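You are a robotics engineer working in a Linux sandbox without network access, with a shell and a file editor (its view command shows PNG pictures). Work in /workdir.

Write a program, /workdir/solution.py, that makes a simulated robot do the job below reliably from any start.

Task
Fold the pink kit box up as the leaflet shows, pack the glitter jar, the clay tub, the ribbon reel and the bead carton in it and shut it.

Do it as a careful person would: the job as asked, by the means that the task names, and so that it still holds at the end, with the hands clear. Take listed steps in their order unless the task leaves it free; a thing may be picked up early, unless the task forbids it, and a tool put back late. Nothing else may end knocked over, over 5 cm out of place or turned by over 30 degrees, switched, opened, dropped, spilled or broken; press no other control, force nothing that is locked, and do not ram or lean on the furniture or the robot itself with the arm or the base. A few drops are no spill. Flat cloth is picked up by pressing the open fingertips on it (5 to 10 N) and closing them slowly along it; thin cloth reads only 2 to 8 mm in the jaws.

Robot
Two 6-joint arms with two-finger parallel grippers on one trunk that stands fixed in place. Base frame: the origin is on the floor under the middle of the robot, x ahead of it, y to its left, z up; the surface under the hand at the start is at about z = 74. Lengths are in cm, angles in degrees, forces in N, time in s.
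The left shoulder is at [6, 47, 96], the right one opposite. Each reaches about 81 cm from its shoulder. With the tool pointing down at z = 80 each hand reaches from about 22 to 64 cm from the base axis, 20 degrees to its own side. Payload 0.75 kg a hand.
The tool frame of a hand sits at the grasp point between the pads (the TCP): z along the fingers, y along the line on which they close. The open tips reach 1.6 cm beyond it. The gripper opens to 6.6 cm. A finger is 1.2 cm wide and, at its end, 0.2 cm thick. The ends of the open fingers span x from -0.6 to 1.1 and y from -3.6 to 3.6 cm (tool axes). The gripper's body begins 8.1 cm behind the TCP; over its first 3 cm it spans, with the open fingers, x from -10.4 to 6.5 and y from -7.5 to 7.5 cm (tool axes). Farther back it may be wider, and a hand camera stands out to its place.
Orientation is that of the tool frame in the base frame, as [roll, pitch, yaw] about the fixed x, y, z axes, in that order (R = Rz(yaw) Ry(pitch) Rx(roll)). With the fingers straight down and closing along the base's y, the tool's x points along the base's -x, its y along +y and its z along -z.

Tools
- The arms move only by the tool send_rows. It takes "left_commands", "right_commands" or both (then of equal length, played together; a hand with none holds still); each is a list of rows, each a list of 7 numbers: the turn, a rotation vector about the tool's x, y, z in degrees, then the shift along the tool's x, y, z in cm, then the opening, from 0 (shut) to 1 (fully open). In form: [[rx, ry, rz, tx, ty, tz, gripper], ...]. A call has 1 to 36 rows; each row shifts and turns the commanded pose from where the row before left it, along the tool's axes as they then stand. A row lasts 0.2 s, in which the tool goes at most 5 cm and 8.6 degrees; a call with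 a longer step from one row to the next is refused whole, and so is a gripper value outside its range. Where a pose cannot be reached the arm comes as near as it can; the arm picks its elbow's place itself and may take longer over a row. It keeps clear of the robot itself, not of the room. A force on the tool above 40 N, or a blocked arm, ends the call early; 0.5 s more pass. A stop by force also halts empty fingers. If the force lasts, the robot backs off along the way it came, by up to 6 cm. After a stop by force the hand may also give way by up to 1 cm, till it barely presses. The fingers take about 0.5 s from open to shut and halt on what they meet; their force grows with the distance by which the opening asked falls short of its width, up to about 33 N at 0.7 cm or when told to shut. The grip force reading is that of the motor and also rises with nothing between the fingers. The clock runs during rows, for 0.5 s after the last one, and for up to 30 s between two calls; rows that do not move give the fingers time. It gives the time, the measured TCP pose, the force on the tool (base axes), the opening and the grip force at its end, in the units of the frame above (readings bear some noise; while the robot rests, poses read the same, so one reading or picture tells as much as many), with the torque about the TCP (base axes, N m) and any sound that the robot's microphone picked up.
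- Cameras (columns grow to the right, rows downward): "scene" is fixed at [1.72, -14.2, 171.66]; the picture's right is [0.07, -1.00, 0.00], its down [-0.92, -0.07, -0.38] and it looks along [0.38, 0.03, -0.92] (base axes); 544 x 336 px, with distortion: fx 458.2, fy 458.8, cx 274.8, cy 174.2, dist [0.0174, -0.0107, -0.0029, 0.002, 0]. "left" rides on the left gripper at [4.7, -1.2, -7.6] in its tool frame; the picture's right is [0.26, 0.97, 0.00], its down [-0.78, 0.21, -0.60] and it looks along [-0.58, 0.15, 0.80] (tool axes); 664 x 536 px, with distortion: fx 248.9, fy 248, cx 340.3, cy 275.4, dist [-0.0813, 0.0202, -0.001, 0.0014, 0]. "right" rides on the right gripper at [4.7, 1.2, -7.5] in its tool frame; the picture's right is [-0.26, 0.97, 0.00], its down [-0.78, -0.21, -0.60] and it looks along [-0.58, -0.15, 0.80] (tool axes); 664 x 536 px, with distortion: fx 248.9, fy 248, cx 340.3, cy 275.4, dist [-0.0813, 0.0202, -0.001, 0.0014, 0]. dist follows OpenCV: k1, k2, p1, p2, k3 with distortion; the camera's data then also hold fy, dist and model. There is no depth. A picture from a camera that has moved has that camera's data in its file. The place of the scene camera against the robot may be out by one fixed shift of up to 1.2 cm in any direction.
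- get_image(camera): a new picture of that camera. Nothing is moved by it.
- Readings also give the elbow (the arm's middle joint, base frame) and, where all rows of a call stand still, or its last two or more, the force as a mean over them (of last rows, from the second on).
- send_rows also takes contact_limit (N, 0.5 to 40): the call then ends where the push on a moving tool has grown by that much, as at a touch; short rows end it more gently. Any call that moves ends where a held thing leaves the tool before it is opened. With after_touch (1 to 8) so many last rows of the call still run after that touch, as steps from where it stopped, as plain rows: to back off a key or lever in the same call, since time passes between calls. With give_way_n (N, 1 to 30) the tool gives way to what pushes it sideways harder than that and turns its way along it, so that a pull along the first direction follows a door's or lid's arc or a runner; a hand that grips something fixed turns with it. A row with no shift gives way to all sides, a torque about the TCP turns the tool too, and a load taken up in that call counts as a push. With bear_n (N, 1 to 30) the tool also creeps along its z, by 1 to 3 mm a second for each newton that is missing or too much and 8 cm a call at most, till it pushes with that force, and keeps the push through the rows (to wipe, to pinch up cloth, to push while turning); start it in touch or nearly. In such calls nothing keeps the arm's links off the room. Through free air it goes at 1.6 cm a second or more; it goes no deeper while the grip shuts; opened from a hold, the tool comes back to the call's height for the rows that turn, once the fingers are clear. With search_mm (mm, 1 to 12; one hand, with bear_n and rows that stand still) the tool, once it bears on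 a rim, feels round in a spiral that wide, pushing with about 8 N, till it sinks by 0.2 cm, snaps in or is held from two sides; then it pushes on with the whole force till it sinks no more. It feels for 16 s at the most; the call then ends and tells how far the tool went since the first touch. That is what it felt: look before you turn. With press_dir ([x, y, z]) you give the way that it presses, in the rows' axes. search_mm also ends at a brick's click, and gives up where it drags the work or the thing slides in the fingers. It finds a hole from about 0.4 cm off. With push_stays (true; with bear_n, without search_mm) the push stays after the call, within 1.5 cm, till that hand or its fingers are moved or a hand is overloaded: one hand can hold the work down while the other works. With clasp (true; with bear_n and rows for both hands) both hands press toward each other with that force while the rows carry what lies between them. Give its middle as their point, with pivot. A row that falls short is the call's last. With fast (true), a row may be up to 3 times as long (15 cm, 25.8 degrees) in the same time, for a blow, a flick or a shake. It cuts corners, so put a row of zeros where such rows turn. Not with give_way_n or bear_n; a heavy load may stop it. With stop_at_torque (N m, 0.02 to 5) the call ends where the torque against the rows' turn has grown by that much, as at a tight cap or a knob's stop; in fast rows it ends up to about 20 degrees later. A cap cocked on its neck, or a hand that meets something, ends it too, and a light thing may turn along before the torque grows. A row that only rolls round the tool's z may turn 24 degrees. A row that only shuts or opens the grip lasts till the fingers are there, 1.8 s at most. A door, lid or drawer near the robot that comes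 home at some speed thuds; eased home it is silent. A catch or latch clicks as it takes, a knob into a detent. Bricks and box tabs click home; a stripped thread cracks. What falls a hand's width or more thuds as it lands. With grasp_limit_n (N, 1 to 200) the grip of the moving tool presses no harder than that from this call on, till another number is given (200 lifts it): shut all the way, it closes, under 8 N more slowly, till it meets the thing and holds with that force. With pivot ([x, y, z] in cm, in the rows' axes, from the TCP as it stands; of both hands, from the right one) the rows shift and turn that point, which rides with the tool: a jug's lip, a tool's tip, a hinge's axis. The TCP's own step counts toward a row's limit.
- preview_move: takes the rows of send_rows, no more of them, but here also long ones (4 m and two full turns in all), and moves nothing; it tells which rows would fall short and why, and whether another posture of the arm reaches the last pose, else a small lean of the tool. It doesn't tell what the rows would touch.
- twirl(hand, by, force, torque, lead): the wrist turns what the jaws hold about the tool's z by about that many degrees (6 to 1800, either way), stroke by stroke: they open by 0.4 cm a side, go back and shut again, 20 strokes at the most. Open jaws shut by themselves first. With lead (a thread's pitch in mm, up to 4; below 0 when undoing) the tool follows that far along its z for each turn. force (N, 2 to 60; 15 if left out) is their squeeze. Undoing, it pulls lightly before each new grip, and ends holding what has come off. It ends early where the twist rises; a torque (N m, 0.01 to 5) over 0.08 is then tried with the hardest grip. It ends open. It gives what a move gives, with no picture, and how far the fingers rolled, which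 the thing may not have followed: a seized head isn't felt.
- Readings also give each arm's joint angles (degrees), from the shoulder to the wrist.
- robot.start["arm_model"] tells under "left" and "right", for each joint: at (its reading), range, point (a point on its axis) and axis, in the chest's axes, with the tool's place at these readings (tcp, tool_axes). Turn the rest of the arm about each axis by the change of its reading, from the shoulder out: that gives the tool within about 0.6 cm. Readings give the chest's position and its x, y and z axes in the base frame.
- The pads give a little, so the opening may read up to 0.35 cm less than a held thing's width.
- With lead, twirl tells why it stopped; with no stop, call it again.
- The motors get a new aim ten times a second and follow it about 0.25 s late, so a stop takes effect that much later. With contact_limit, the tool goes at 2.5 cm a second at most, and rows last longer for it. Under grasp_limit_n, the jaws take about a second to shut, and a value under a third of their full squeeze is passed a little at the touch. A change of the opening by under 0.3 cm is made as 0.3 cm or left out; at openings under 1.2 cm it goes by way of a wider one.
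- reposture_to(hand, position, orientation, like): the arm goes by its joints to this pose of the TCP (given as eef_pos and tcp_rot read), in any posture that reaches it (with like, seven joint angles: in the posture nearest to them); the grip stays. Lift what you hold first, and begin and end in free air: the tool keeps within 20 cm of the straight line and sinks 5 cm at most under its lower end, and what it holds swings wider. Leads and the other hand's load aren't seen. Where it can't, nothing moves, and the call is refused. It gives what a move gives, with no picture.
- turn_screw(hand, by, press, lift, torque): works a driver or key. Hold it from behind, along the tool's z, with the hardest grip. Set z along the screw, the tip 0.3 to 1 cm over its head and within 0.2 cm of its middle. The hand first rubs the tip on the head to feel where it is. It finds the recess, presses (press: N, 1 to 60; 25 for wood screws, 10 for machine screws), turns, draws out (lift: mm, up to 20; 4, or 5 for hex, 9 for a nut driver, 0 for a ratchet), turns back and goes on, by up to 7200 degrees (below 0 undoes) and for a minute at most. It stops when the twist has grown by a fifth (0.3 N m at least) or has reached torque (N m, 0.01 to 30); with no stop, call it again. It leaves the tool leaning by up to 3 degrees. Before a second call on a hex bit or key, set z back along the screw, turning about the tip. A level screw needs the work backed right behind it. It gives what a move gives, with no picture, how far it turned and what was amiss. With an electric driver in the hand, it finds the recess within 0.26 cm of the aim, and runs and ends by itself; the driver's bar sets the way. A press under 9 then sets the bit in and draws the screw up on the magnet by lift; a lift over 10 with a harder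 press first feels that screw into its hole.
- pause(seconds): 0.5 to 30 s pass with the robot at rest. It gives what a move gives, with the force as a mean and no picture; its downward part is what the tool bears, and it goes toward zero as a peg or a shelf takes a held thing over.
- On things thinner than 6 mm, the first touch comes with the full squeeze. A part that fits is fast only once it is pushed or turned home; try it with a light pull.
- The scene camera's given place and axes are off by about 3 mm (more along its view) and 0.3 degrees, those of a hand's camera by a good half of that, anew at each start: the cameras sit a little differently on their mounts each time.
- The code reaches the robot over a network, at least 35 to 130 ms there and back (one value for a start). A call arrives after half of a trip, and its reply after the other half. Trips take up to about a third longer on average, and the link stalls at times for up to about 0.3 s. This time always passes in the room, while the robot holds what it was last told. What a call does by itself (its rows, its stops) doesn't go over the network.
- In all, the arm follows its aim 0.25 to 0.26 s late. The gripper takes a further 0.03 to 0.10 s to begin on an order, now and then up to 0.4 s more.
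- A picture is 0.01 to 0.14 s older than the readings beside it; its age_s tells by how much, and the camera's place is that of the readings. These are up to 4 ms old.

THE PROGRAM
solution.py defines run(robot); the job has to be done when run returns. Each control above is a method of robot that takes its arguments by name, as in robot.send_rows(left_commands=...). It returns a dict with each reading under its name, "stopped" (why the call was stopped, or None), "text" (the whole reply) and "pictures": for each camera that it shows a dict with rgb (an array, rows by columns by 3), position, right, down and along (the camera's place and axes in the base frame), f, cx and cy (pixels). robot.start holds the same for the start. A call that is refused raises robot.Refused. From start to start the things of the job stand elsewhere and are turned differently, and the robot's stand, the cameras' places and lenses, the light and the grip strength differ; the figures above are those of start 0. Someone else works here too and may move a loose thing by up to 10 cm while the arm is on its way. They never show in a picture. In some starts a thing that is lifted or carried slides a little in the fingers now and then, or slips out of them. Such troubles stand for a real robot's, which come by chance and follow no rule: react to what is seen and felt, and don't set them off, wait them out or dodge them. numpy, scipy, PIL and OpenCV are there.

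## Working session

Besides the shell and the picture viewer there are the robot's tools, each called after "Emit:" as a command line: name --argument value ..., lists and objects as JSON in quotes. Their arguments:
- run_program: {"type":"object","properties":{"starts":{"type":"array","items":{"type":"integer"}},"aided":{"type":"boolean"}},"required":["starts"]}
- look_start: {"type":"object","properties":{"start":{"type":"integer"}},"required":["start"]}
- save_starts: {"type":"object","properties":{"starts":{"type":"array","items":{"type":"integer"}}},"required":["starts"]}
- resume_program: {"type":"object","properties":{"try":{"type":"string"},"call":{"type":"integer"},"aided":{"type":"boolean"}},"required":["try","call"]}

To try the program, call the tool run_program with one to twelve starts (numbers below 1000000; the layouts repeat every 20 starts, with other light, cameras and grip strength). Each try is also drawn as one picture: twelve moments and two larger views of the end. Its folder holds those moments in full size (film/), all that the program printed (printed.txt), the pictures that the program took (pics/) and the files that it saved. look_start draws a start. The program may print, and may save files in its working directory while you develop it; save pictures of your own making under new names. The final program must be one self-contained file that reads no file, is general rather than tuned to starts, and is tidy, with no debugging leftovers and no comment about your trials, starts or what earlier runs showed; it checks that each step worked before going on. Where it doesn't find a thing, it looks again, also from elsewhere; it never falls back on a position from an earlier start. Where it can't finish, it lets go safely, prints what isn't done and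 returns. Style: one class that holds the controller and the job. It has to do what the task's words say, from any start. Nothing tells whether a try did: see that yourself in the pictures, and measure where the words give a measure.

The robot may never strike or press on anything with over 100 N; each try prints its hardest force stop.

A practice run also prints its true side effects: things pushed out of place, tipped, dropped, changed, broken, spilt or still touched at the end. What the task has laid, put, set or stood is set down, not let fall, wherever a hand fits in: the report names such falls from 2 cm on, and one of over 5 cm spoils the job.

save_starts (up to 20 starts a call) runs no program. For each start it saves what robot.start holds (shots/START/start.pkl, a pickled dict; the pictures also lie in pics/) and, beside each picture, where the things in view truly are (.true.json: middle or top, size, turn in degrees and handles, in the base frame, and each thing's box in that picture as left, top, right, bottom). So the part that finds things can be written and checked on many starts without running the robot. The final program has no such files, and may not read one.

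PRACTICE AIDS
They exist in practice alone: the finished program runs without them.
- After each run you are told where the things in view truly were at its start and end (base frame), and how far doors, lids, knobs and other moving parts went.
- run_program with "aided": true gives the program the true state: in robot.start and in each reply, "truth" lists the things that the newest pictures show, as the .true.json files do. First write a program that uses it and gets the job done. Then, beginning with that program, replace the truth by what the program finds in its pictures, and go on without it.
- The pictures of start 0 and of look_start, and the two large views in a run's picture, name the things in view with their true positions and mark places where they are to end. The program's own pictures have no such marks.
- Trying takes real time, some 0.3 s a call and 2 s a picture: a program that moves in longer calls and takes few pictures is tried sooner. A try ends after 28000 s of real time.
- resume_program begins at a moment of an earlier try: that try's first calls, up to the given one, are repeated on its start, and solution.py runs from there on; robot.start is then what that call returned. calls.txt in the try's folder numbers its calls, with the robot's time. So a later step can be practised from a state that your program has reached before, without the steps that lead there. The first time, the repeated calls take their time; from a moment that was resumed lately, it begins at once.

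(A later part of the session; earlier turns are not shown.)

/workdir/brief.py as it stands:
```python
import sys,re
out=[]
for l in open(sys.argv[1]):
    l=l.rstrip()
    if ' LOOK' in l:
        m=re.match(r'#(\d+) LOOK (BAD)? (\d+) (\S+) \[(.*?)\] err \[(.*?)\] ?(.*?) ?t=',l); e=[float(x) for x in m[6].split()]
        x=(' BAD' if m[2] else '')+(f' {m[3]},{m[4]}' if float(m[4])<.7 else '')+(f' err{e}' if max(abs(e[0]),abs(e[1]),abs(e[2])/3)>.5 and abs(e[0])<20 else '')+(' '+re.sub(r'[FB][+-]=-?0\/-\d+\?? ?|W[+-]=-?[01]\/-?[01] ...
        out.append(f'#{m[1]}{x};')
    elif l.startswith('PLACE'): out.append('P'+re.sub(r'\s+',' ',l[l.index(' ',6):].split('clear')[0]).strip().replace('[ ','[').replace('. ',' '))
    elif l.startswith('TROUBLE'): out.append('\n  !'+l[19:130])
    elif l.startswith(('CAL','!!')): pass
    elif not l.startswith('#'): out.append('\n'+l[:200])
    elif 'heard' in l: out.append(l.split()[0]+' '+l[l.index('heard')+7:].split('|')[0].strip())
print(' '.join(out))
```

Emit:
run_program --starts '[10,8,11,12,13,14]' --aided true

```text
start 10: the program ran to its end; ended at 1433 s after 687 calls; force stops 0; side effects: none; picture: runs/054_start10/film.png
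truly, at the start (base frame, cm): pink kit box middle [44.7, -21.9, 74.1], turned -173.0 degrees; glitter jar middle [47.1, 10.8, 76.5], turned -83.0 degrees; pink kit box inside top [44.7, -22.1, 74.3], turned -173.0 degrees; clay tub middle [48.1, 2.9, 76.4], turned -83.0 degrees; ribbon reel middle [37.2, 9.6, 75.9], turned -83.0 degrees; bead carton middle [38.2, 1.6, 76.0], turned -83.0 degrees; pink kit box right side middle [33.8, -23.2, 74.1], turned to 0.0 degrees (shut 90.0, open 0.0); kit goods board middle [42.7, 6.2, 74.4], turned -83.0 degrees; pink kit box right front ear middle [32.7, -13.1, 74.1], turned to -0.0 degrees (shut 90.0, open 0.0); pink kit box right back ear middle [35.0, -33.0, 74.1], turned to 0.0 degrees (shut 90.0, open 0.0); pink kit box front wall middle [43.5, -12.0, 74.1], turned to -0.0 degrees (shut 90.0, open 0.0); pink kit box back wall middle [45.8, -31.8, 74.1], turned to -0.0 degrees (shut 90.0, open 0.0); pink kit box wall top middle [43.2, -9.5, 74.1], turned to -0.0 degrees (shut 90.0, open 0.0); pink kit box inner wall middle [42.9, -6.9, 74.1], turned to 0.0 degrees (shut 90.0, open 0.0); pink kit box left side middle [55.5, -20.6, 74.1], turned to 0.0 degrees (shut 90.0, open 0.0); pink kit box right lid wing middle [37.1, -42.5, 74.1], turned to 0.0 degrees (shut 90.0, open 0.0)
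truly, at the end (base frame, cm): pink kit box inside top [37.9, -16.0, 74.3], turned 163.0 degrees; kit goods board middle [42.7, 6.2, 74.4], turned -83.0 degrees; pink kit box wall top middle [40.1, -8.8, 78.7], turned to 80.6 degrees (shut 90.0, open 0.0); pink kit box front wall middle [40.2, -8.5, 76.4], turned to 89.4 degrees (shut 90.0, open 0.0); pink kit box inner wall middle [40.0, -9.2, 76.5], turned to 98.4 degrees (shut 90.0, open 0.0); pink kit box right side middle [29.7, -13.3, 76.4], turned to 89.7 degrees (shut 90.0, open 0.0); pink kit box right lid wing middle [29.9, -13.9, 76.6], turned to 88.4 degrees (shut 90.0, open 0.0); pink kit box back wall middle [35.6, -23.3, 76.4], turned to 87.4 degrees (shut 90.0, open 0.0); pink kit box lid middle [37.7, -16.5, 78.3], turned to 95.3 degrees (shut 90.0, open 0.0); pink kit box left side middle [46.2, -18.4, 76.4], turned to 89.7 degrees (shut 90.0, open 0.0)
truly, parts that move: pink kit box right side turns from 90 (shut) to 0 (open) degrees: 0 at the start, 0 to 147.1 on the way, 89.7 at the end; pink kit box right front ear turns from 90 (shut) to 0 (open) degrees: -0 at the start, -29.8 to 149.3 on the way, 89.6 at the end; pink kit box right back ear turns from 90 (shut) to 0 (open) degrees: 0 at the start, -29.8 to 148 on the way, 89.4 at the end; pink kit box front wall turns from 90 (shut) to 0 (open) degrees: -0 at the start, -2.3 to 91.2 on the way, 89.4 at the end; pink kit box back wall turns from 90 (shut) to 0 (open) degrees: -0 at the start, -1.1 to 90.6 on the way, 87.4 at the end; pink kit box wall top turns from 90 (shut) to 0 (open) degrees: -0 at the start, -0.1 to 97.6 on the way, 80.6 at the end; pink kit box inner wall turns from 90 (shut) to 0 (open) degrees: 0 at the start, 0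 to 109.2 on the way, 98.4 at the end; pink kit box left side turns from 90 (shut) to 0 (open) degrees: 0 at the start, 0 to 142.7 on the way, 89.7 at the end

start 8: the program ran to its end; ended at 1417 s after 719 calls; force stops 5, the hardest at 49 N; side effects: none; picture: runs/054_start8/film.png
truly, at the start (base frame, cm): pink kit box middle [37.3, -12.8, 74.1], turned -169.0 degrees; glitter jar middle [40.3, 19.1, 76.5], turned -96.0 degrees; pink kit box inside top [37.3, -12.9, 74.3], turned -169.0 degrees; clay tub middle [39.4, 11.1, 76.4], turned -96.0 degrees; ribbon reel middle [30.4, 20.1, 75.9], turned -96.0 degrees; bead carton middle [29.5, 12.2, 76.0], turned -96.0 degrees; pink kit box front wall middle [35.5, -3.0, 74.1], turned to -0.0 degrees (shut 90.0, open 0.0); pink kit box wall top middle [35.0, -0.4, 74.1], turned to -0.0 degrees (shut 90.0, open 0.0); pink kit box inner wall middle [34.6, 2.1, 74.1], turned to 0.0 degrees (shut 90.0, open 0.0); pink kit box right front ear middle [24.7, -4.7, 74.1], turned to -0.0 degrees (shut 90.0, open 0.0); pink kit box right side middle [26.6, -14.7, 74.1], turned to 0.0 degrees (shut 90.0, open 0.0); pink kit box left front ear middle [46.2, -0.8, 74.1], turned to -0.0 degrees (shut 90.0, open 0.0); pink kit box left side middle [48.0, -10.8, 74.1], turned to 0.0 degrees (shut 90.0, open 0.0); kit goods board middle [34.9, 15.6, 74.4], turned -96.0 degrees; pink kit box back wall middle [39.1, -22.5, 74.1], turned to -0.0 degrees (shut 90.0, open 0.0); pink kit box right back ear middle [28.4, -24.4, 74.1], turned to 0.0 degrees (shut 90.0, open 0.0)
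truly, at the end (base frame, cm): pink kit box middle [33.7, -5.7, 74.1], turned -174.0 degrees; glitter jar middle [36.8, -8.3, 76.0], turned -143.0 degrees; pink kit box inside top [33.8, -5.9, 74.3], turned -174.0 degrees; clay tub middle [36.7, -2.5, 75.9], turned -142.0 degrees; ribbon reel middle [30.1, -9.4, 75.3], turned -84.0 degrees; bead carton middle [29.9, -3.8, 75.4], turned -174.0 degrees; pink kit box lid flap middle [34.3, -10.7, 92.9], turned to 14.1 degrees (shut 90.0, open 0.0); pink kit box lid middle [34.6, -13.8, 84.5], turned to 55.5 degrees (shut 90.0, open 0.0); pink kit box left lid wing middle [42.7, -11.3, 84.3], turned to 86.2 degrees (shut 90.0, open 0.0); pink kit box right lid wing middle [26.1, -13.0, 84.3], turned to 86.2 degrees (shut 90.0, open 0.0); pink kit box left back ear middle [40.6, -12.5, 76.4], turned to 87.0 degrees (shut 90.0, open 0.0); pink kit box back wall middle [34.7, -14.7, 75.9], turned to 52.5 degrees (shut 90.0, open 0.0); pink kit box left side middle [42.3, -4.8, 76.4], turned to 90.0 degrees (shut 90.0, open 0.0); pink kit box right back ear middle [28.4, -13.7, 76.4], turned to 87.7 degrees (shut 90.0, open 0.0); kit goods board middle [34.9, 15.6, 74.4], turned -96.0 degrees; pink kit box wall top middle [33.0, 1.6, 78.7], turned to 84.0 degrees (shut 90.0, open 0.0)
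truly, parts that move: pink kit box front wall turns from 90 (shut) to 0 (open) degrees: -0 at the start, -3.3 to 92.3 on the way, 89.4 at the end; pink kit box wall top turns from 90 (shut) to 0 (open) degrees: -0 at the start, -0.1 to 97.7 on the way, 84 at the end; pink kit box inner wall turns from 90 (shut) to 0 (open) degrees: 0 at the start, 0 to 106.9 on the way, 95 at the end; pink kit box right front ear turns from 90 (shut) to 0 (open) degrees: -0 at the start, -22.1 to 144.2 on the way, 89.6 at the end; pink kit box right side turns from 90 (shut) to 0 (open) degrees: 0 at the start, 0 to 144 on the way, 89.4 at the end; pink kit box left front ear turns from 90 (shut) to 0 (open) degrees: -0 at the start, -22.3 to 107.7 on the way, 89.6 at the end; pink kit box left side turns from 90 (shut) to 0 (open) degrees: 0 at the start, 0 to 143.9 on the way, 90 at the end; pink kit box back wall turns from 90 (shut) to 0 (open) degrees: -0 at the start, -1.4 to 90.6 on the way, 52.5 at the end

start 11: the program ran to its end; ended at 849 s after 323 calls; force stops 0; side effects: none; picture: runs/054_start11/film.png
truly, at the start (base frame, cm): pink kit box middle [35.1, -15.4, 74.1], turned 176.0 degrees; glitter jar middle [38.7, 20.5, 76.5], turned -89.0 degrees; pink kit box inside top [35.1, -15.6, 74.3], turned 176.0 degrees; clay tub middle [38.9, 12.5, 76.4], turned -89.0 degrees; ribbon reel middle [28.7, 20.2, 75.9], turned -89.0 degrees; bead carton middle [28.9, 12.2, 76.0], turned -89.0 degrees; kit goods board middle [33.8, 16.4, 74.4], turned -89.0 degrees; pink kit box front wall middle [35.9, -5.5, 74.1], turned to -0.0 degrees (shut 90.0, open 0.0); pink kit box right side middle [24.3, -14.5, 74.1], turned to 0.0 degrees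 (shut 90.0, open 0.0); pink kit box inner wall middle [36.3, -0.4, 74.1], turned to 0.0 degrees (shut 90.0, open 0.0); pink kit box wall top middle [36.1, -2.9, 74.1], turned to -0.0 degrees (shut 90.0, open 0.0); pink kit box back wall middle [34.4, -25.3, 74.1], turned to -0.0 degrees (shut 90.0, open 0.0); pink kit box right front ear middle [25.1, -4.4, 74.1], turned to -0.0 degrees (shut 90.0, open 0.0); pink kit box left side middle [46.0, -16.2, 74.1], turned to 0.0 degrees (shut 90.0, open 0.0); pink kit box right back ear middle [23.5, -24.4, 74.1], turned to 0.0 degrees (shut 90.0, open 0.0); pink kit box left front ear middle [46.8, -6.1, 74.1], turned to -0.0 degrees (shut 90.0, open 0.0)
truly, at the end (base frame, cm): pink kit box middle [36.5, -14.0, 74.2], turned 170.0 degrees; glitter jar middle [38.7, 20.5, 76.5], turned -89.0 degrees; pink kit box inside top [36.5, -14.1, 74.3], turned 170.0 degrees; clay tub middle [38.9, 12.5, 76.4], turned -89.0 degrees; ribbon reel middle [28.7, 20.2, 75.9], turned -89.0 degrees; bead carton middle [28.9, 12.2, 76.0], turned -89.0 degrees; pink kit box left back ear middle [43.8, -25.3, 76.4], turned to -6.5 degrees (shut 90.0, open 0.0); pink kit box left side middle [45.3, -15.6, 76.4], turned to 84.6 degrees (shut 90.0, open 0.0); pink kit box back wall middle [34.8, -23.7, 74.2], turned to -0.2 degrees (shut 90.0, open 0.0); kit goods board middle [33.8, 16.4, 74.4], turned -89.0 degrees; pink kit box right back ear middle [24.2, -21.8, 75.0], turned to 0.5 degrees (shut 90.0, open 0.0); pink kit box lid middle [33.1, -33.0, 74.1], turned to 0.1 degrees (shut 90.0, open 0.0); pink kit box right side middle [26.0, -12.0, 75.0], turned to 22.2 degrees (shut 90.0, open 0.0); pink kit box left lid wing middle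 [42.8, -35.0, 74.2], turned to 0.1 degrees (shut 90.0, open 0.0); pink kit box left front ear middle [47.4, -5.6, 76.4], turned to -6.5 degrees (shut 90.0, open 0.0); pink kit box front wall middle [38.3, -4.2, 74.2], turned to 0.9 degrees (shut 90.0, open 0.0)
truly, parts that move: pink kit box front wall turns from 90 (shut) to 0 (open) degrees: -0 at the start, -0 to 3.1 on the way, 0.9 at the end; pink kit box right side turns from 90 (shut) to 0 (open) degrees: 0 at the start, 0 to 44.3 on the way, 22.2 at the end; pink kit box inner wall turns from 90 (shut) to 0 (open) degrees: 0 at the start, 0 to 0 on the way, -0 at the end; pink kit box wall top turns from 90 (shut) to 0 (open) degrees: -0 at the start, -0 to -0 on the way, -0 at the end; pink kit box back wall turns from 90 (shut) to 0 (open) degrees: -0 at the start, -0.8 to 13.1 on the way, -0.2 at the end; pink kit box right front ear turns from 90 (shut) to 0 (open) degrees: -0 at the start, -0 to 0.8 on the way, 0.8 at the end; pink kit box left side turns from 90 (shut) to 0 (open) degrees: 0 at the start, 0 to 143.7 on the way, 84.6 at the end; pink kit box right back ear turns from 90 (shut) to 0 (open) degrees: 0 at the start, 0 to 0.5 on the way, 0.5 at the end

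start 12: the program ran to its end; ended at 1477 s after 760 calls; force stops 4, the hardest at 54 N; side effects: none; picture: runs/054_start12/film.png
truly, at the start (base frame, cm): pink kit box middle [32.2, -11.7, 74.1], turned 150.0 degrees; glitter jar middle [39.4, 19.9, 76.5], turned -97.0 degrees; pink kit box inside top [32.1, -11.9, 74.3], turned 150.0 degrees; clay tub middle [38.5, 11.9, 76.4], turned -97.0 degrees; ribbon reel middle [29.5, 21.0, 75.9], turned -97.0 degrees; bead carton middle [28.6, 13.1, 76.0], turned -97.0 degrees; pink kit box front wall middle [37.2, -3.1, 74.1], turned to -0.0 degrees (shut 90.0, open 0.0); pink kit box left side middle [41.7, -17.2, 74.1], turned to 0.0 degrees (shut 90.0, open 0.0); pink kit box wall top middle [38.5, -0.9, 74.1], turned to -0.0 degrees (shut 90.0, open 0.0); pink kit box right side middle [22.8, -6.2, 74.1], turned to 0.0 degrees (shut 90.0, open 0.0); pink kit box back wall middle [27.2, -20.3, 74.1], turned to -0.0 degrees (shut 90.0, open 0.0); pink kit box inner wall middle [39.8, 1.3, 74.1], turned to 0.0 degrees (shut 90.0, open 0.0); pink kit box left front ear middle [46.8, -8.4, 74.1], turned to -0.0 degrees (shut 90.0, open 0.0); pink kit box right front ear middle [27.9, 2.6, 74.1], turned to -0.0 degrees (shut 90.0, open 0.0); pink kit box left back ear middle [36.7, -25.7, 74.1], turned to 0.0 degrees (shut 90.0, open 0.0); pink kit box right back ear middle [17.8, -14.7, 74.1], turned to 0.0 degrees (shut 90.0, open 0.0)
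truly, at the end (base frame, cm): pink kit box middle [33.0, -4.6, 74.1], turned -174.0 degrees; glitter jar middle [36.8, -6.8, 76.0], turned -86.0 degrees; pink kit box inside top [33.1, -4.7, 74.3], turned -174.0 degrees; clay tub middle [36.6, -2.4, 75.9], turned -142.0 degrees; ribbon reel middle [30.3, -8.1, 75.3], turned -166.0 degrees; bead carton middle [29.5, -3.0, 75.4], turned -85.0 degrees; pink kit box lid flap middle [33.5, -9.3, 92.8], turned to 5.0 degrees (shut 90.0, open 0.0); pink kit box lid middle [33.8, -12.5, 84.5], turned to 57.0 degrees (shut 90.0, open 0.0); pink kit box left lid wing middle [41.9, -10.0, 84.2], turned to 85.5 degrees (shut 90.0, open 0.0); pink kit box right lid wing middle [25.4, -11.6, 84.2], turned to 85.6 degrees (shut 90.0, open 0.0); pink kit box left back ear middle [39.9, -11.4, 76.4], turned to 87.6 degrees (shut 90.0, open 0.0); pink kit box back wall middle [33.9, -13.6, 76.0], turned to 52.9 degrees (shut 90.0, open 0.0); kit goods board middle [34.0, 16.5, 74.4], turned -97.0 degrees; pink kit box left side middle [41.7, -3.7, 76.4], turned to 88.9 degrees (shut 90.0, open 0.0); pink kit box right back ear middle [27.7, -12.6, 76.4], turned to 86.9 degrees (shut 90.0, open 0.0); pink kit box wall top middle [32.3, 2.8, 78.7], turned to 81.4 degrees (shut 90.0, open 0.0)
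truly, parts that move: pink kit box front wall turns from 90 (shut) to 0 (open) degrees: -0 at the start, -3.1 to 91.9 on the way, 89.4 at the end; pink kit box left side turns from 90 (shut) to 0 (open) degrees: 0 at the start, 0 to 142.1 on the way, 88.9 at the end; pink kit box wall top turns from 90 (shut) to 0 (open) degrees: -0 at the start, -0.1 to 97.3 on the way, 81.4 at the end; pink kit box right side turns from 90 (shut) to 0 (open) degrees: 0 at the start, 0 to 143.7 on the way, 89.1 at the end; pink kit box back wall turns from 90 (shut) to 0 (open) degrees: -0 at the start, -1.3 to 90.6 on the way, 52.9 at the end; pink kit box inner wall turns from 90 (shut) to 0 (open) degrees: 0 at the start, 0 to 109.2 on the way, 97.6 at the end; pink kit box left front ear turns from 90 (shut) to 0 (open) degrees: -0 at the start, -16.8 to 150.3 on the way, 89.6 at the end; pink kit box right front ear turns from 90 (shut) to 0 (open) degrees: -0 at the start, -21.3 to 148.2 on the way, 89.6 at the end

start 13: the program ran to its end; ended at 1438 s after 713 calls; force stops 1, the hardest at 50 N; side effects: none; picture: runs/054_start13/film.png
truly, at the start (base frame, cm): pink kit box middle [32.2, -17.2, 74.1], turned -172.0 degrees; glitter jar middle [39.4, 19.0, 76.5], turned -82.0 degrees; pink kit box inside top [32.2, -17.3, 74.3], turned -172.0 degrees; clay tub middle [40.5, 11.0, 76.4], turned -82.0 degrees; ribbon reel middle [29.5, 17.7, 75.9], turned -82.0 degrees; bead carton middle [30.6, 9.7, 76.0], turned -82.0 degrees; kit goods board middle [35.0, 14.4, 74.4], turned -82.0 degrees; pink kit box front wall middle [30.8, -7.3, 74.1], turned to -0.0 degrees (shut 90.0, open 0.0); pink kit box wall top middle [30.4, -4.8, 74.1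], turned to -0.0 degrees (shut 90.0, open 0.0); pink kit box inner wall middle [30.1, -2.2, 74.1], turned to 0.0 degrees (shut 90.0, open 0.0); pink kit box right front ear middle [20.0, -8.6, 74.1], turned to -0.0 degrees (shut 90.0, open 0.0); pink kit box right side middle [21.4, -18.7, 74.1], turned to 0.0 degrees (shut 90.0, open 0.0); pink kit box left front ear middle [41.6, -5.6, 74.1], turned to -0.0 degrees (shut 90.0, open 0.0); pink kit box left side middle [43.0, -15.6, 74.1], turned to 0.0 degrees (shut 90.0, open 0.0); pink kit box back wall middle [33.6, -27.0, 74.1], turned to -0.0 degrees (shut 90.0, open 0.0); pink kit box right back ear middle [22.8, -28.4, 74.1], turned to 0.0 degrees (shut 90.0, open 0.0)
truly, at the end (base frame, cm): pink kit box inside top [34.9, -5.9, 74.3], turned -179.0 degrees; kit goods board middle [35.0, 14.4, 74.4], turned -82.0 degrees; pink kit box wall top middle [34.7, 1.6, 78.7], turned to 81.3 degrees (shut 90.0, open 0.0); pink kit box right front ear middle [28.9, 1.4, 76.4], turned to 89.6 degrees (shut 90.0, open 0.0); pink kit box front wall middle [34.7, 1.9, 76.4], turned to 89.4 degrees (shut 90.0, open 0.0); pink kit box inner wall middle [34.7, 1.2, 76.5], turned to 97.7 degrees (shut 90.0, open 0.0); pink kit box right side middle [26.3, -6.0, 76.4], turned to 89.7 degrees (shut 90.0, open 0.0); pink kit box lid middle [34.9, -6.5, 78.4], turned to 94.6 degrees (shut 90.0, open 0.0); pink kit box right lid wing middle [26.7, -6.4, 76.7], turned to 88.8 degrees (shut 90.0, open 0.0); pink kit box right back ear middle [29.0, -13.2, 76.4], turned to 89.4 degrees (shut 90.0, open 0.0); pink kit box back wall middle [35.1, -13.5, 76.4], turned to 87.3 degrees (shut 90.0, open 0.0); pink kit box left side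 middle [43.6, -5.5, 76.4], turned to 89.7 degrees (shut 90.0, open 0.0)
truly, parts that move: pink kit box front wall turns from 90 (shut) to 0 (open) degrees: -0 at the start, -3.9 to 90.9 on the way, 89.4 at the end; pink kit box wall top turns from 90 (shut) to 0 (open) degrees: -0 at the start, -0.1 to 97.4 on the way, 81.3 at the end; pink kit box inner wall turns from 90 (shut) to 0 (open) degrees: 0 at the start, 0 to 110.1 on the way, 97.7 at the end; pink kit box right front ear turns from 90 (shut) to 0 (open) degrees: -0 at the start, -29 to 148.7 on the way, 89.6 at the end; pink kit box right side turns from 90 (shut) to 0 (open) degrees: 0 at the start, 0 to 146.9 on the way, 89.7 at the end; pink kit box left front ear turns from 90 (shut) to 0 (open) degrees: -0 at the start, -19.3 to 147.6 on the way, 89.6 at the end; pink kit box left side turns from 90 (shut) to 0 (open) degrees: 0 at the start, 0 to 143 on the way, 89.7 at the end; pink kit box back wall turns from 90 (shut) to 0 (open) degrees: -0 at the start, -1.2 to 90.5 on the way, 87.3 at the end

start 14: the program ran to its end; ended at 1257 s after 631 calls; force stops 0; side effects: none; picture: runs/054_start14/film.png
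truly, at the start (base frame, cm): pink kit box middle [32.9, -11.7, 74.1], turned 164.0 degrees; glitter jar middle [39.5, 22.5, 76.5], turned -89.0 degrees; pink kit box inside top [32.8, -11.9, 74.3], turned 164.0 degrees; clay tub middle [39.7, 14.5, 76.4], turned -89.0 degrees; ribbon reel middle [29.5, 22.3, 75.9], turned -89.0 degrees; bead carton middle [29.7, 14.3, 76.0], turned -89.0 degrees; kit goods board middle [34.6, 18.4, 74.4], turned -89.0 degrees; pink kit box front wall middle [35.6, -2.2, 74.1], turned to -0.0 degrees (shut 90.0, open 0.0); pink kit box wall top middle [36.3, 0.3, 74.1], turned to -0.0 degrees (shut 90.0, open 0.0); pink kit box left side middle [43.4, -14.8, 74.1], turned to 0.0 degrees (shut 90.0, open 0.0); pink kit box right side middle [22.4, -8.7, 74.1], turned to 0.0 degrees (shut 90.0, open 0.0); pink kit box inner wall middle [37.0, 2.7, 74.1], turned to 0.0 degrees (shut 90.0, open 0.0); pink kit box left front ear middle [46.2, -5.0, 74.1], turned to -0.0 degrees (shut 90.0, open 0.0); pink kit box back wall middle [30.1, -21.3, 74.1], turned to -0.0 degrees (shut 90.0, open 0.0); pink kit box right front ear middle [25.2, 1.1, 74.1], turned to -0.0 degrees (shut 90.0, open 0.0); pink kit box left back ear middle [40.6, -24.2, 74.1], turned to 0.0 degrees (shut 90.0, open 0.0)
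truly, at the end (base frame, cm): pink kit box inside top [33.0, -7.6, 74.3], turned 177.0 degrees; kit goods board middle [34.7, 18.3, 74.4], turned -89.0 degrees; pink kit box wall top middle [33.4, -0.1, 78.7], turned to 81.5 degrees (shut 90.0, open 0.0); pink kit box right front ear middle [27.6, 0.2, 76.4], turned to 89.6 degrees (shut 90.0, open 0.0); pink kit box front wall middle [33.4, 0.2, 76.4], turned to 89.4 degrees (shut 90.0, open 0.0); pink kit box inner wall middle [33.3, -0.5, 76.5], turned to 97.5 degrees (shut 90.0, open 0.0); pink kit box back wall middle [32.5, -15.2, 76.4], turned to 87.4 degrees (shut 90.0, open 0.0); pink kit box right back ear middle [26.4, -14.4, 76.4], turned to 89.7 degrees (shut 90.0, open 0.0); pink kit box right side middle [24.3, -6.9, 76.4], turned to 89.7 degrees (shut 90.0, open 0.0); pink kit box lid middle [32.9, -8.1, 78.3], turned to 95.2 degrees (shut 90.0, open 0.0); pink kit box right lid wing middle [24.7, -7.5, 76.6], turned to 89.3 degrees (shut 90.0, open 0.0); pink kit box left side middle [41.6, -7.9, 76.4], turned to 89.7 degrees (shut 90.0, open 0.0)
truly, parts that move: pink kit box front wall turns from 90 (shut) to 0 (open) degrees: -0 at the start, -3.1 to 91.1 on the way, 89.4 at the end; pink kit box wall top turns from 90 (shut) to 0 (open) degrees: -0 at the start, -0.1 to 97.5 on the way, 81.5 at the end; pink kit box left side turns from 90 (shut) to 0 (open) degrees: 0 at the start, 0 to 145.5 on the way, 89.7 at the end; pink kit box right side turns from 90 (shut) to 0 (open) degrees: 0 at the start, 0 to 144.6 on the way, 89.7 at the end; pink kit box inner wall turns from 90 (shut) to 0 (open) degrees: 0 at the start, 0 to 108.2 on the way, 97.5 at the end; pink kit box left front ear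 turns from 90 (shut) to 0 (open) degrees: -0 at the start, -26.4 to 147.9 on the way, 89.6 at the end; pink kit box back wall turns from 90 (shut) to 0 (open) degrees: -0 at the start, -1.2 to 90.6 on the way, 87.4 at the end; pink kit box right front ear turns from 90 (shut) to 0 (open) degrees: -0 at the start, -23.9 to 149.8 on the way, 89.6 at the end
```

```bash
cd /workdir && python3 - <<'E'
s=open('brief.py').read()
s=s.replace("m[7]).strip() if m[7] else '')","re.sub(r'WT=88/\\S+ ?|IW=92/\\S+ ?','',m[7])).strip() if m[7] else '')").replace("if max(abs(e[0]),abs(e[1]),abs(e[2])/3)>.5","if max(abs(e[0]),abs(e[1]),abs(e[2])/3)>.9")
s=s.replace("out.append('\\n  !'+l[19:130])","out.append('\\n  !'+l[20:140].replace('a move ended early: stopped in ','').replace('the force on the tool passed its limit at','F').split('(the read')[0])")
open('brief.py','w').write(s)
E
./lg 054
```

```text
== 054_start10
#38; #53 S+=17/18; #63 S+=33/34; 
  !ove ended early: stopped in row 13 (right hand): the held thing left the tool; the commanded pose is now the measured on #78 S+=46/47; #88 S+=61/61; #98 S+=78/77 B+=-6/-1; #108 S+=83/82 F+=-5/-0 B+=-8/-0; #118 S+=83/82 B+=-8/0; #128 S+=85/85; P[43 -21.5 6 ] #138; #157 S-=21/22; #167 S-=36/37; #177 S-=65/64; #187 S-=84/84 F-=-9/-4?; PNone #197 S-=87/87 F-=-9/-14?; P[35.5 -23 -6 ] #207 F-=-9/-14?; #225 F-=-9/-14? B-=88/87; #243 F-=-9/-14? B+=89/88; #262 F+=86/86 n=10; #265 F+=87/86; P[34 -23 -12.] #275; #295 F-=89/88; PNone #314 FW=26/25?; P[34 -18.5 12 ] #325; #339 FW=47/46?; P[35.5 -14 6 ] #350; #378 click, click #389 FW=87/89 WT=94/80; #392 B+=89/87 B-=87/87 n=11; #395 B+=89/87 B-=87/87; #425 BW=42/43 LID=2/0; #445 BW=41/43 FL=-3/1 W+=89/88; P[38.5 -12.5 6 ] #457 ; P[40 -12.5 12 ] #469 ; #489 BW=40/41 FL=-4/-1 W-=90/90; #509 BW=39/40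 FL=58/58; P[34 -12.5 6 ] #524 ; 
  !the ribbon reel is gone') #534 ; PNone #554 ; P[34 -12.5 6 ] #569 ; #587 ; #609 ; #631 ; P[34 -14 -12.] #644 ; P[38.5 -15.5 -18 ] #656 ; #686 BW=84/87 LID=101/95 FL=64/84; 
DONE
== 054_start11
#39; #54 S+=17/18; #64 S+=34/36; #74 S+=60/60; #84 S+=80/79 F+=-9/-1; #94 S+=83/83 F+=-9/1 B+=-9/1; #104 S+=86/85; P[36.5 -14 -12 ] #114; #133 S-=21/22; PNone 
  !the right hand finds no way to its work') #143 S-=21/22; PNone 
  !the right hand finds no way to its work') #153 S-=21/22; PNone 
  !the right hand finds no way to its work') #163 S-=21/22; PNone 
  !the right hand finds no way to its work') #173 S-=21/22; PNone 
  !the right hand finds no way to its work') #183 S-=21/22; PNone 
  !the right hand finds no way to its work') #193 S-=21/22; PNone 
  !the right hand finds no way to its work') #203 S-=21/22; PNone 
  !the right hand finds no way to its work') #213 S-=21/22; PNone 
  !the right hand finds no way to its work') #223 S-=21/22; PNone 
  !the right hand finds no way to its work') #233 S-=21/22; PNone 
  !the right hand finds no way to its work') #243 S-=21/22; PNone 
  !the right hand finds no way to its work') #253 S-=21/22; PNone 
  !the right hand finds no way to its work') #263 S-=21/22; PNone 
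  !the right hand finds no way to its work') #273 S-=21/22; PNone 
  !the right hand finds no way to its work') #283 S-=21/22; PNone 
  !the right hand finds no way to its work') #293 S-=21/22; PNone 
  !the right hand finds no way to its work') #303 S-=22/22; PNone 
  !the right hand finds no way to its work') #313 S-=21/22; PNone 
  !the right hand finds no way to its work') #323 S-=21/22; 
UNFINISHED could not raise a side: the right hand finds no way to its work
== 054_start12
#40; 
  !the finger did not find the slit') #58 S+=0/0; P[35 -14 0.] #68; #83 S+=19/18; PNone #93 S+=38/38; #103 S+=61/62; P[35 -14 0.] #113; #123 S+=79/79 B+=-6/-1; #133 S+=85/84; P[39.5 -14 -12 ] #143; #163 S-=20/21; #173 S-=36/37; #183 S-=61/61 W-=-2/1?; #193 S-=81/82 B-=-7/-0; #203 S-=85/85; #222 B-=88/87; #241 B+=88/88; P[36.5 -15.5 -6 ] #251; #270 F+=90/89; #292 F-=88/88; P[38 -20 0.] #303; #326 FW=25/24?; #341 FW=49/47?; P[33.5 -8 -6 ] #352; #379 click, click #388 FW=89/89 WT=66/80 IW=63/99; #391 B+=88/87 B-=87/86; #422 BW=34/32 LID=14/17; P[36.5 -6.5 -18 ] #436 ; #458 BW=30/29 FL=-3/-3 W+=89/88; P[35 -6.5 24 ] #472 ; #494 BW=29/29 FL=-4/-3 W-=89/88; #515 BW=29/29 FL=58/59; #542 ; #566 ; #590 ; #612 ; P[33.5 -6.5 6 ] #627 ; #660 BW=33/52? LID=81/57 FL=99/5; 
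  !row 3 (right hand): F 46 N  #682 BW=51/53 LID=59/57 FL=99/5; 
  !row 10 (right hand): F 40 N  #703 BW=51/53 LID=59/57 FL=99/5; 
  !row 10 (right hand): F 48 N  #724 BW=51/53 LID=59/57 FL=99/5; P[33.5 -6.5 6 ] #739 FL=99/5; 
  !row 10 (right hand): F 54 N  #760 BW=52/53 LID=58/57 FL=99/5; 
UNFINISHED could not shut the lid: a move ended early: stopped in row 10 (right hand): the force on the tool passed its limit at 54 N (the readings are from after the stop); the commanded pose is now 
== 054_start13
#40; #55 S+=17/19; #65 S+=36/37; #75 S+=59/59; #85 S+=79/78 B+=-9/-0; #95 S+=85/85; P[39.5 -14 -6 ] #105; #124 S-=22/22; #134 S-=34/34; #144 S-=62/60; P[38 -14 -6.] #154; #164 S-=77/76 F-=-9/0? B-=-4/0; #174 S-=84/84 W-=2/1?; 
  !row 2 (right hand): F 50 N  #191 S-=87/87; P[36.5 -15.5 -6 ] #202; #221 B-=87/86; #241 B+=87/86; #260 F+=88/87 n=10; #263 F+=88/87; P[35 -15.5 -18 ] #274; #297 F-=89/88; P[38 -20 -12.] #308; #329 FW=24/23; #345 FW=51/48?; P[33.5 -8 -6 ] #356; #382 click, click #391 FW=89/90 WT=29/80 IW=52/100; #394 B+=86/86 B-=86/86; #422 BW=41/42 LID=1/-0; PNone 
  !a move ended early: out of reach') #444 BW=38/40 FL=-5/-6 W+=78/78; P[39.5 -8 -30 ] #457 ; #477 BW=38/39 FL=-3/-2 W+=90/90; P[35 -6.5 24 ] #489 ; #509 BW=35/36 FL=1/1 W-=90/90; P[35 -6.5 0 ] #521 ; #542 BW=37/38 FL=58/60; #562 ; 
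  !the glitter jar is gone') #575 ; 
  !the glitter jar is gone') #588 ; 
  !the glitter jar is gone') #601 ; 
  !the glitter jar is gone') #614 427,0.69 ; #636 ; #656 ; #678 ; #712 272,0.69 BW=85/87 LID=90/95 FL=59/85; 
DONE
== 054_start14
#41; #56 S+=18/18; #66 S+=29/30; #76 S+=56/57; #86 S+=78/78 F+=-9/-0 B+=-7/-1; #96 S+=86/86; P[38 -14 -12.] #106; #125 S-=20/21; P[39.5 -12.5 -18 ] #135; #145 S-=42/40; #155 S-=60/61 W-=-3/1?; P[38 -14 -12.] #165; #175 S-=79/79; #185 S-=85/86; P[38 -15.5 -18 ] #195; #215 B-=88/87; #234 B+=87/87; P[35 -15.5 -6 ] #244; #263 F+=88/87; #284 F-=89/88; #304 FW=22/21?; #318 FW=48/46?; #355 FW=89/89 WT=31/80 IW=7/99; #358 B+=88/87 B-=87/87; #387 BW=39/40 LID=5/4; P[41 -3.5 -36 ] #399 ; #419 BW=35/36 FL=-7/-5 W+=90/89; P[35 -6.5 24 ] #432 ; #454 BW=33/34 FL=-1/-0 W-=90/89; P[35 -6.5 0 ] #467 ; #488 BW=34/34 FL=59/60; 
  !row 10 (left hand): the force on the tool changed by as much as was asked; the commanded  #503 ; #525 ; #546 ; #567 ; #587 ; P[32 -8 -6.] #600 ; #630 281,0.59 BW=85/87 LID=91/95 FL=61/84; 
DONE
== 054_start8
#39; P[35 -14 -6.] #49; #64 S+=17/18; #74 S+=40/40; #84 S+=64/65; #94 S+=80/79 B+=-6/-1; #104 S+=84/84 B+=-9/0; #114 S+=86/86; P[39.5 -14 -12 ] #124; #144 S-=20/22; #154 S-=39/40; #164 S-=63/62; #174 S-=78/79; 
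  !row 2 (right hand): F 47 N  #192 S-=85/85 F-=-2/-7?; #210 F-=-2/-7? B-=88/88; #229 F-=-2/-7? B+=86/86; P[36.5 -15.5 -6 ] #239 F-=-2/-7; #259 F+=89/89 F-=-2/-7?; #281 F-=85/85; P[41 -18.5 -24 ] #291; #310 FW=21/19?; #324 FW=52/49; P[33.5 -8 -6 ] #335; #356 click, click #369 FW=88/89 WT=93/81 IW=93/98; #372 B+=86/86 B-=87/87; #402 BW=33/32 LID=17/18; P[36.5 -6.5 -18 ] #416 ; #437 BW=30/29 FL=-1/-5 W+=87/87; P[35 -6.5 24 ] #449 ; #471 BW=29/28 FL=-4/-2 W-=89/88; #493 BW=29/28 FL=59/60; #516 ; #540 ; #560 ; #581 ; P[33.5 -6.5 6 ] #594 ; #627 BW=54/52 LID=52/55 FL=91/14; 
  !row 10 (right hand): F 49 N  #645 BW=51/53 LID=57/56 FL=99/14; 
  !row 5 (right hand): F 46 N  #664 BW=50/53 LID=58/56 FL=99/14; 
  !row 3 (right hand): F 49 N  #684 BW=49/52 LID=59/56 FL=38/14; P[33.5 -6.5 6 ] #699 345,0.58 LID=59/54 FL=38/14; 
  !row 10 (right hand): F 49 N  #719 BW=51/52 LID=57/56 FL=14/14; 
UNFINISHED could not shut the lid: a move ended early: stopped in row 10 (right hand): the force on the tool passed its limit at 49 N (the readings are from after the stop); the commanded pose is now 
```

```bash
cd /workdir && ./seg 054_start12 392 423 | grep -v ' l \[' ; ./seg 054_start12 627 661; echo; ./seg 054_start8 594 627
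```

```text
#399 travel r [30.7 -40.5 88.1] e [-0.02 -0.03 0.05] [-0.1 -0. 0.5] F [-3 2 3] w 4.9 0.0 | box=(33.4,-8.9,-6.0)
#401 act r [31.2 -35.9 85.1] e [-0.02 0.04 0.29] [-0.4 -0.2 1. ] F [1 -1 2] w 4.9 0.0 | 
#402 clamp r [31.1 -36. 84.9] e [-0.08 -0. 0.14] [-0.2 0.2 0.3] F [1 -1 2] w 0.2 24.0 | FL=-1
#403 clamp r [31.1 -36. 84.9] e [-0.1 -0. 0.12] [-0.2 0.3 0.2] F [-1 0 1] w 0.2 24.1 | box=(33.4,-8.6,-6.0)
#404 act r [31.1 -35.8 85.5] e [-0.08 -0. 0.26] [-0.1 0.1 -0. ] F [3 0 -5] w 0.2 23.9 | 
#405 act r [31. -35.7 86. ] e [-0.22 -0.26 0.16] [-0.3 -0. 0.2] F [2 0 -4] w 0.2 24.2 | 
#406 act r [31.1 -35.3 86.4] e [-0.2 -0.31 0.03] [-0.5 -0.3 0.1] F [2 -1 -4] w 0.2 24.5 | 
#407 act r [31.2 -34.9 86.8] e [-0.1 -0.5 -0.03] [-1. -0.6 0.1] F [2 0 -3] w 0.2 24.0 | 
#408 act r [31.2 -34.3 87.1] e [-0.14 -0.74 -0.11] [-0.8 -0.7 0.1] F [1 0 -4] w 0.2 24.0 | 
#409 act r [31.3 -33.6 87.4] e [-0.15 -0.88 -0.18] [-0.8 -0.9 -0.4] F [0 -2 -4] w 0.2 24.5 | 
#411 act r [33.7 -14.3 94.5] e [0.44 -1.31 -0.51] [-1.4 -1.8 1.2] F [-8 -6 0] w 0.2 24.4 | LID=36 FL=0 box=(33.8,-9.0,-5.0) tilt=0
#412 pause box=(33.8,-9.0,-4.0)
#413 act r [32.4 -28.8 92. ] e [0.43 -1.64 -0.38] [-0.6 -2.5 -0.4] F [6 2 -2] w 0.2 23.8 | LID=16 FL=4 box=(33.7,-9.0,-5.0) tilt=3
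#414 act r [31.3 -35.7 92.6] e [-0.02 -1.13 -0.41] [-0.9 -1.5 -0.8] F [1 0 -3] w 3.98 0.0 | B+=88 LID=17 FL=1 tilt=0
#422 LOOK 464 0.81 [33.9 -8.9 -4.9] err [0.3 0. 0.1] WT=88/80 IW=92/99? BW=34/32 LID=14/17 t=894 cpu 1
PLACE bend [36.5 -6.5 -18. ] clear 0.3 l:(0,0,1) ease 3.8 r:1 ease 1.1 0s
#627 LOOK 511 0.83 [33.8 -6.6 7.5] err [0.2 0.1 0.5] WT=88/81 IW=92/98? t=1238 cpu 0
#632 approach l [32.7 1.7 80.3] e [-0.03 0.23 -0.14] [0.8 -0.9 -1.1] F [-2 4 22] w 0.0 18.8 | FW=90
#636 act r [36.1 -15.1 88.4] e [-0.63 -1.46 -0.78] [-1.7 0.1 0.3] F [1 0 -2] w 0.0 18.3 | BW=73 LID=29
#637 act r [36.6 -15. 79.9] e [-0.13 -1.84 -0.8 ] [-1.8 -0.8 0.5] F [1 -1 4] w 5.98 0.9 | BW=91 B+=90 B-=90 LID=50
#638 act l [32.4 2.4 80.6] e [-0.21 0. -0.64] [0.4 0.2 -0.5] F [3 -4 -4] w 0.0 19.0 | FW=89
#639 act l [32. 6.2 83.7] e [-0.16 -0.2 -0.48] [0.2 0.5 0.2] F [2 -4 -4] w 0.0 18.7 | 
#640 travel l [31.3 -2.5 91. ] e [-0.02 0.16 -0.29] [0.3 0.2 0.4] F [-4 7 -1] w 5.41 0.2 | BW=90
#641 act l [31.3 -2.6 91.3] e [0.01 0.06 -0.03] [0.2 0.1 0.1] F [-4 6 -1] w 5.41 0.0 | 
#642 act l [31.4 -2.4 86.6] e [0.12 -0. 0.14] [-0.2 0. 0.2] F [-4 7 1] w 4.79 0.3 | LID=58
#643 act l [31.3 -2.5 84.9] e [0.06 0.13 -0.75] [1.2 0. -0.1] F [5 -8 0] w 3.88 0.9 | LID=67 FL=64 box=(33.7,-7.3,8.0)
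#644 act l [31.2 -2.7 84.2] e [-0.06 0.08 -0.59] [1. -0. -0.3] F [4 -6 0] w 3.6 0.2 | LID=71 box=(33.8,-8.2,9.0)
#645 act l [31.2 -2.7 83.4] e [-0.07 0.14 -0.66] [0.9 0.2 -0.5] F [2 -5 -1] w 3.13 0.6 | BW=89 LID=75 FL=68 box=(33.9,-8.8,9.0)
#646 act l [31.3 -2.5 82.8] e [-0.03 0.14 -0.72] [0.9 0.3 -0. ] F [2 -4 -1] w 2.75 0.5 | BW=86 B+=89 B-=89 LID=79 FL=74
#647 act l [31.3 -2.4 82.7] e [0.08 -0.11 0.23] [-0.1 -0.2 -0.1] F [1 1 4] w 2.72 0.1 | LID=80
#648 act l [31.4 -2.5 82.7] e [0.21 -0.44 1.04] [-0.9 -1.1 -0.4] F [-3 6 15] w 2.65 0.2 | FW=90 FL=76 box=(34.1,-9.1,10.0)
#649 act l [31.5 -2.4 82.7] e [0.31 -0.72 1.92] [-2. -1. -0.2] F [-5 10 20] w 2.79 0.2 | FW=91 FL=77
#650 act l [30.9 -0.3 81.9] e [-0.09 -0.21 0.16] [-0.6 0.1 0.3] F [-4 4 1] w 5.0 0.6 | FW=89 BW=90 B+=90 B-=90 FL=59 box=(34.0,-9.0,9.0)
#651 act l [31. -0.5 80.5] e [0.02 -0.24 0.19] [-0.3 -0. 0.2] F [-3 6 13] w 5.51 0.1 | FW=90 BW=88 B+=89 B-=89 LID=92 FL=-24
#652 pause FW=89 BW=87 LID=93 FL=-34 box=(34.0,-8.9,9.0)
#653 act l [30.3 2.8 85.6] e [-0.23 0.02 -0.71] [0.7 0.5 -0.1] F [4 -8 -2] w 5.54 0.1 | BW=85 LID=78 FL=-1 box=(33.6,-8.1,9.0)
#654 act r [36.5 -15.3 82.3] e [-0.3 -1.2 -0.38] [-1.4 -0.6 0.7] F [4 2 -4] w 5.98 0.1 | LID=77 FL=0
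#655 act r [36.4 -15.5 87.8] e [-0.48 -1.39 -0.86] [-1.5 -0.4 0.2] F [0 0 -4] w 5.98 0.0 | 
#656 travel l [29. 26.3 94.9] e [0.04 -0.06 -0.06] [-0.5 0.3 -0.5] F [3 -3 0] w 6.46 0.1 | BW=60 B+=88 B-=87 LID=58
#658 travel r [36.2 -6.8 96. ] e [-0.34 0.25 -0.03] [0.8 1. 0. ] F [-5 -6 -1] w 6.56 0.0 | BW=52 LID=57 FL=5 box=(33.9,-6.7,13.0)
#660 LOOK 307 0.73 [34.1 -6.7 13. ] err [0.2 -0. -0. ] WT=88/81 IW=92/98 BW=33/52? LID=81/57 FL=99/5 t=1300 cpu 7

#594 LOOK 490 0.81 [33.8 -6.7 6.9] err [0.2 0.3 -0.1] WT=88/83 t=1187 cpu 0
#599 approach l [32.5 1.9 79.6] e [-0.29 0.51 -0.8 ] [1.5 -0.8 -1.6] F [-4 7 17] w 0.0 17.2 | FW=90 box=(33.7,-7.0,7.0)
#601 travel r [38.9 -33.3 81.9] e [-0.07 0.05 0.09] [0.1 0.1 -0.1] F [-4 1 3] w 0.0 19.2 |
#603 act r [36.4 -14. 88.9] e [-0.2 -0.56 -0.25] [-0.2 1.6 -0.6] F [1 -1 -3] w 0.0 18.8 | FW=91 BW=75 LID=32
#604 act r [36.4 -14.1 81. ] e [-0.17 -0.88 0.26] [-0.5 -0.7 0.9] F [-1 -1 4] w 6.18 0.3 | BW=91 B-=90 LID=48 W+=87 B+=90 box=(33.7,-7.1,7.0)
#605 act l [32.3 3.3 79.6] e [-0.34 0.9 -1.58] [1.6 1.7 0.1] F [3 -4 -4] w 0.0 16.9 | FW=89
#606 act l [31.9 7. 82.8] e [-0.3 0.68 -1.44] [1.1 2. 0.6] F [2 -3 -3] w 0.0 17.3 | 
#607 travel l [31.2 -2.5 91.1] e [-0.02 0.16 -0.22] [0.3 1. 0. ] F [-2 3 0] w 5.41 0.1 | BW=90
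#608 act l [31.4 -2.8 91. ] e [0.15 -0.08 -0.29] [-0.3 0.5 0.1] F [3 -3 2] w 5.41 0.2 | 
#609 act l [31.3 -2.6 86.5] e [0.01 -0.14 0.09] [-0.3 0.3 0. ] F [-4 8 0] w 4.51 0.0 | LID=58 W+=88 box=(33.7,-7.0,7.0)
#610 act l [31.5 -2.2 83.8] e [0.27 0.43 -1.78] [1.3 1.2 0.4] F [4 -9 0] w 3.78 0.0 | LID=71 FL=64 box=(33.9,-7.4,7.0)
#611 act l [31.6 -2.1 83.1] e [0.28 0.7 -1.68] [1.2 1.2 0.3] F [3 -6 -1] w 3.46 0.3 | LID=75 box=(34.1,-7.9,8.0)
#612 act l [31.5 -2. 82.5] e [0.23 0.81 -1.61] [1.7 1.2 0.4] F [3 -4 0] w 3.2 1.0 | BW=89 LID=79 FL=72 box=(34.1,-8.1,8.0)
#613 act l [31.6 -1.9 82.2] e [0.28 0.86 -1.33] [1.4 1.1 0.8] F [2 -2 0] w 2.85 1.0 | WT=84 BW=86 B-=89 LID=82 FL=67 B+=89 box=(34.3,-8.2,8.0)
#614 act l [31.5 -1.7 81.8] e [0.25 0.62 -0.72] [0.9 0.8 0.3] F [1 3 6] w 2.85 1.3 | FW=90 IW=95 LID=84 FL=61 box=(34.3,-8.4,9.0)
#615 act l [31.5 -1.6 81.7] e [0.27 0.5 0.02] [0.6 0.3 0.4] F [-3 7 11] w 2.82 0.7 | FW=91 LID=85 FL=59 box=(34.4,-8.5,9.0)
#616 act l [31.5 -1.4 81.5] e [0.3 0.31 0.67] [-0.2 0. 0.3] F [-4 8 15] w 2.75 0.0 | LID=86 FL=55 box=(34.4,-8.6,9.0)
#617 act l [30.7 -0.3 81.9] e [-0.28 -0.12 0.12] [-0.2 0.4 -0.5] F [-3 5 1] w 4.99 0.3 | FW=89 BW=90 B-=90 LID=79 FL=56 B+=90 box=(34.2,-8.3,9.0)
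#618 act l [30.8 -0.4 80.6] e [-0.15 -0.14 0.23] [-0.4 0.4 -0.1] F [-4 6 12] w 5.54 0.0 | FW=90 BW=88 LID=90 FL=0
#619 pause FW=89 B-=89 LID=91 FL=-7 B+=89
#620 act l [30.7 3.4 84.9] e [0.09 0.69 -1.43] [1.8 1.4 0.2] F [3 -6 -2] w 5.6 0.0 | BW=85 LID=77 FL=13 box=(33.7,-6.3,8.0)
#621 act r [36.6 -14.9 82.7] e [-0.07 -0.66 -0.03] [0.2 1.1 -0.5] F [2 1 -4] w 6.14 0.1 | 
#622 act r [36.2 -14.8 88.4] e [-0.46 -0.52 -0.29] [0.2 1.3 -0.3] F [0 0 -4] w 6.14 0.0 | 
#623 travel l [28.5 26.7 94.2] e [-0.49 0.43 -0.79] [0.9 1.4 0.5] F [2 -4 0] w 6.5 0.0 | BW=56 B-=88 LID=56 FL=14 W+=87 B+=87
#625 travel r [36.7 -7.3 96.2] e [0.18 -0.11 0.03] [-0. 0. 0.1] F [-5 -7 -2] w 6.46 0.0 | BW=52 LID=55
#627 LOOK 384 0.86 [33.8 -6.2 7.6] err [0.1 0.1 -0.4] BW=54/52 LID=52/55 FL=91/14 t=1248 cpu 6
```

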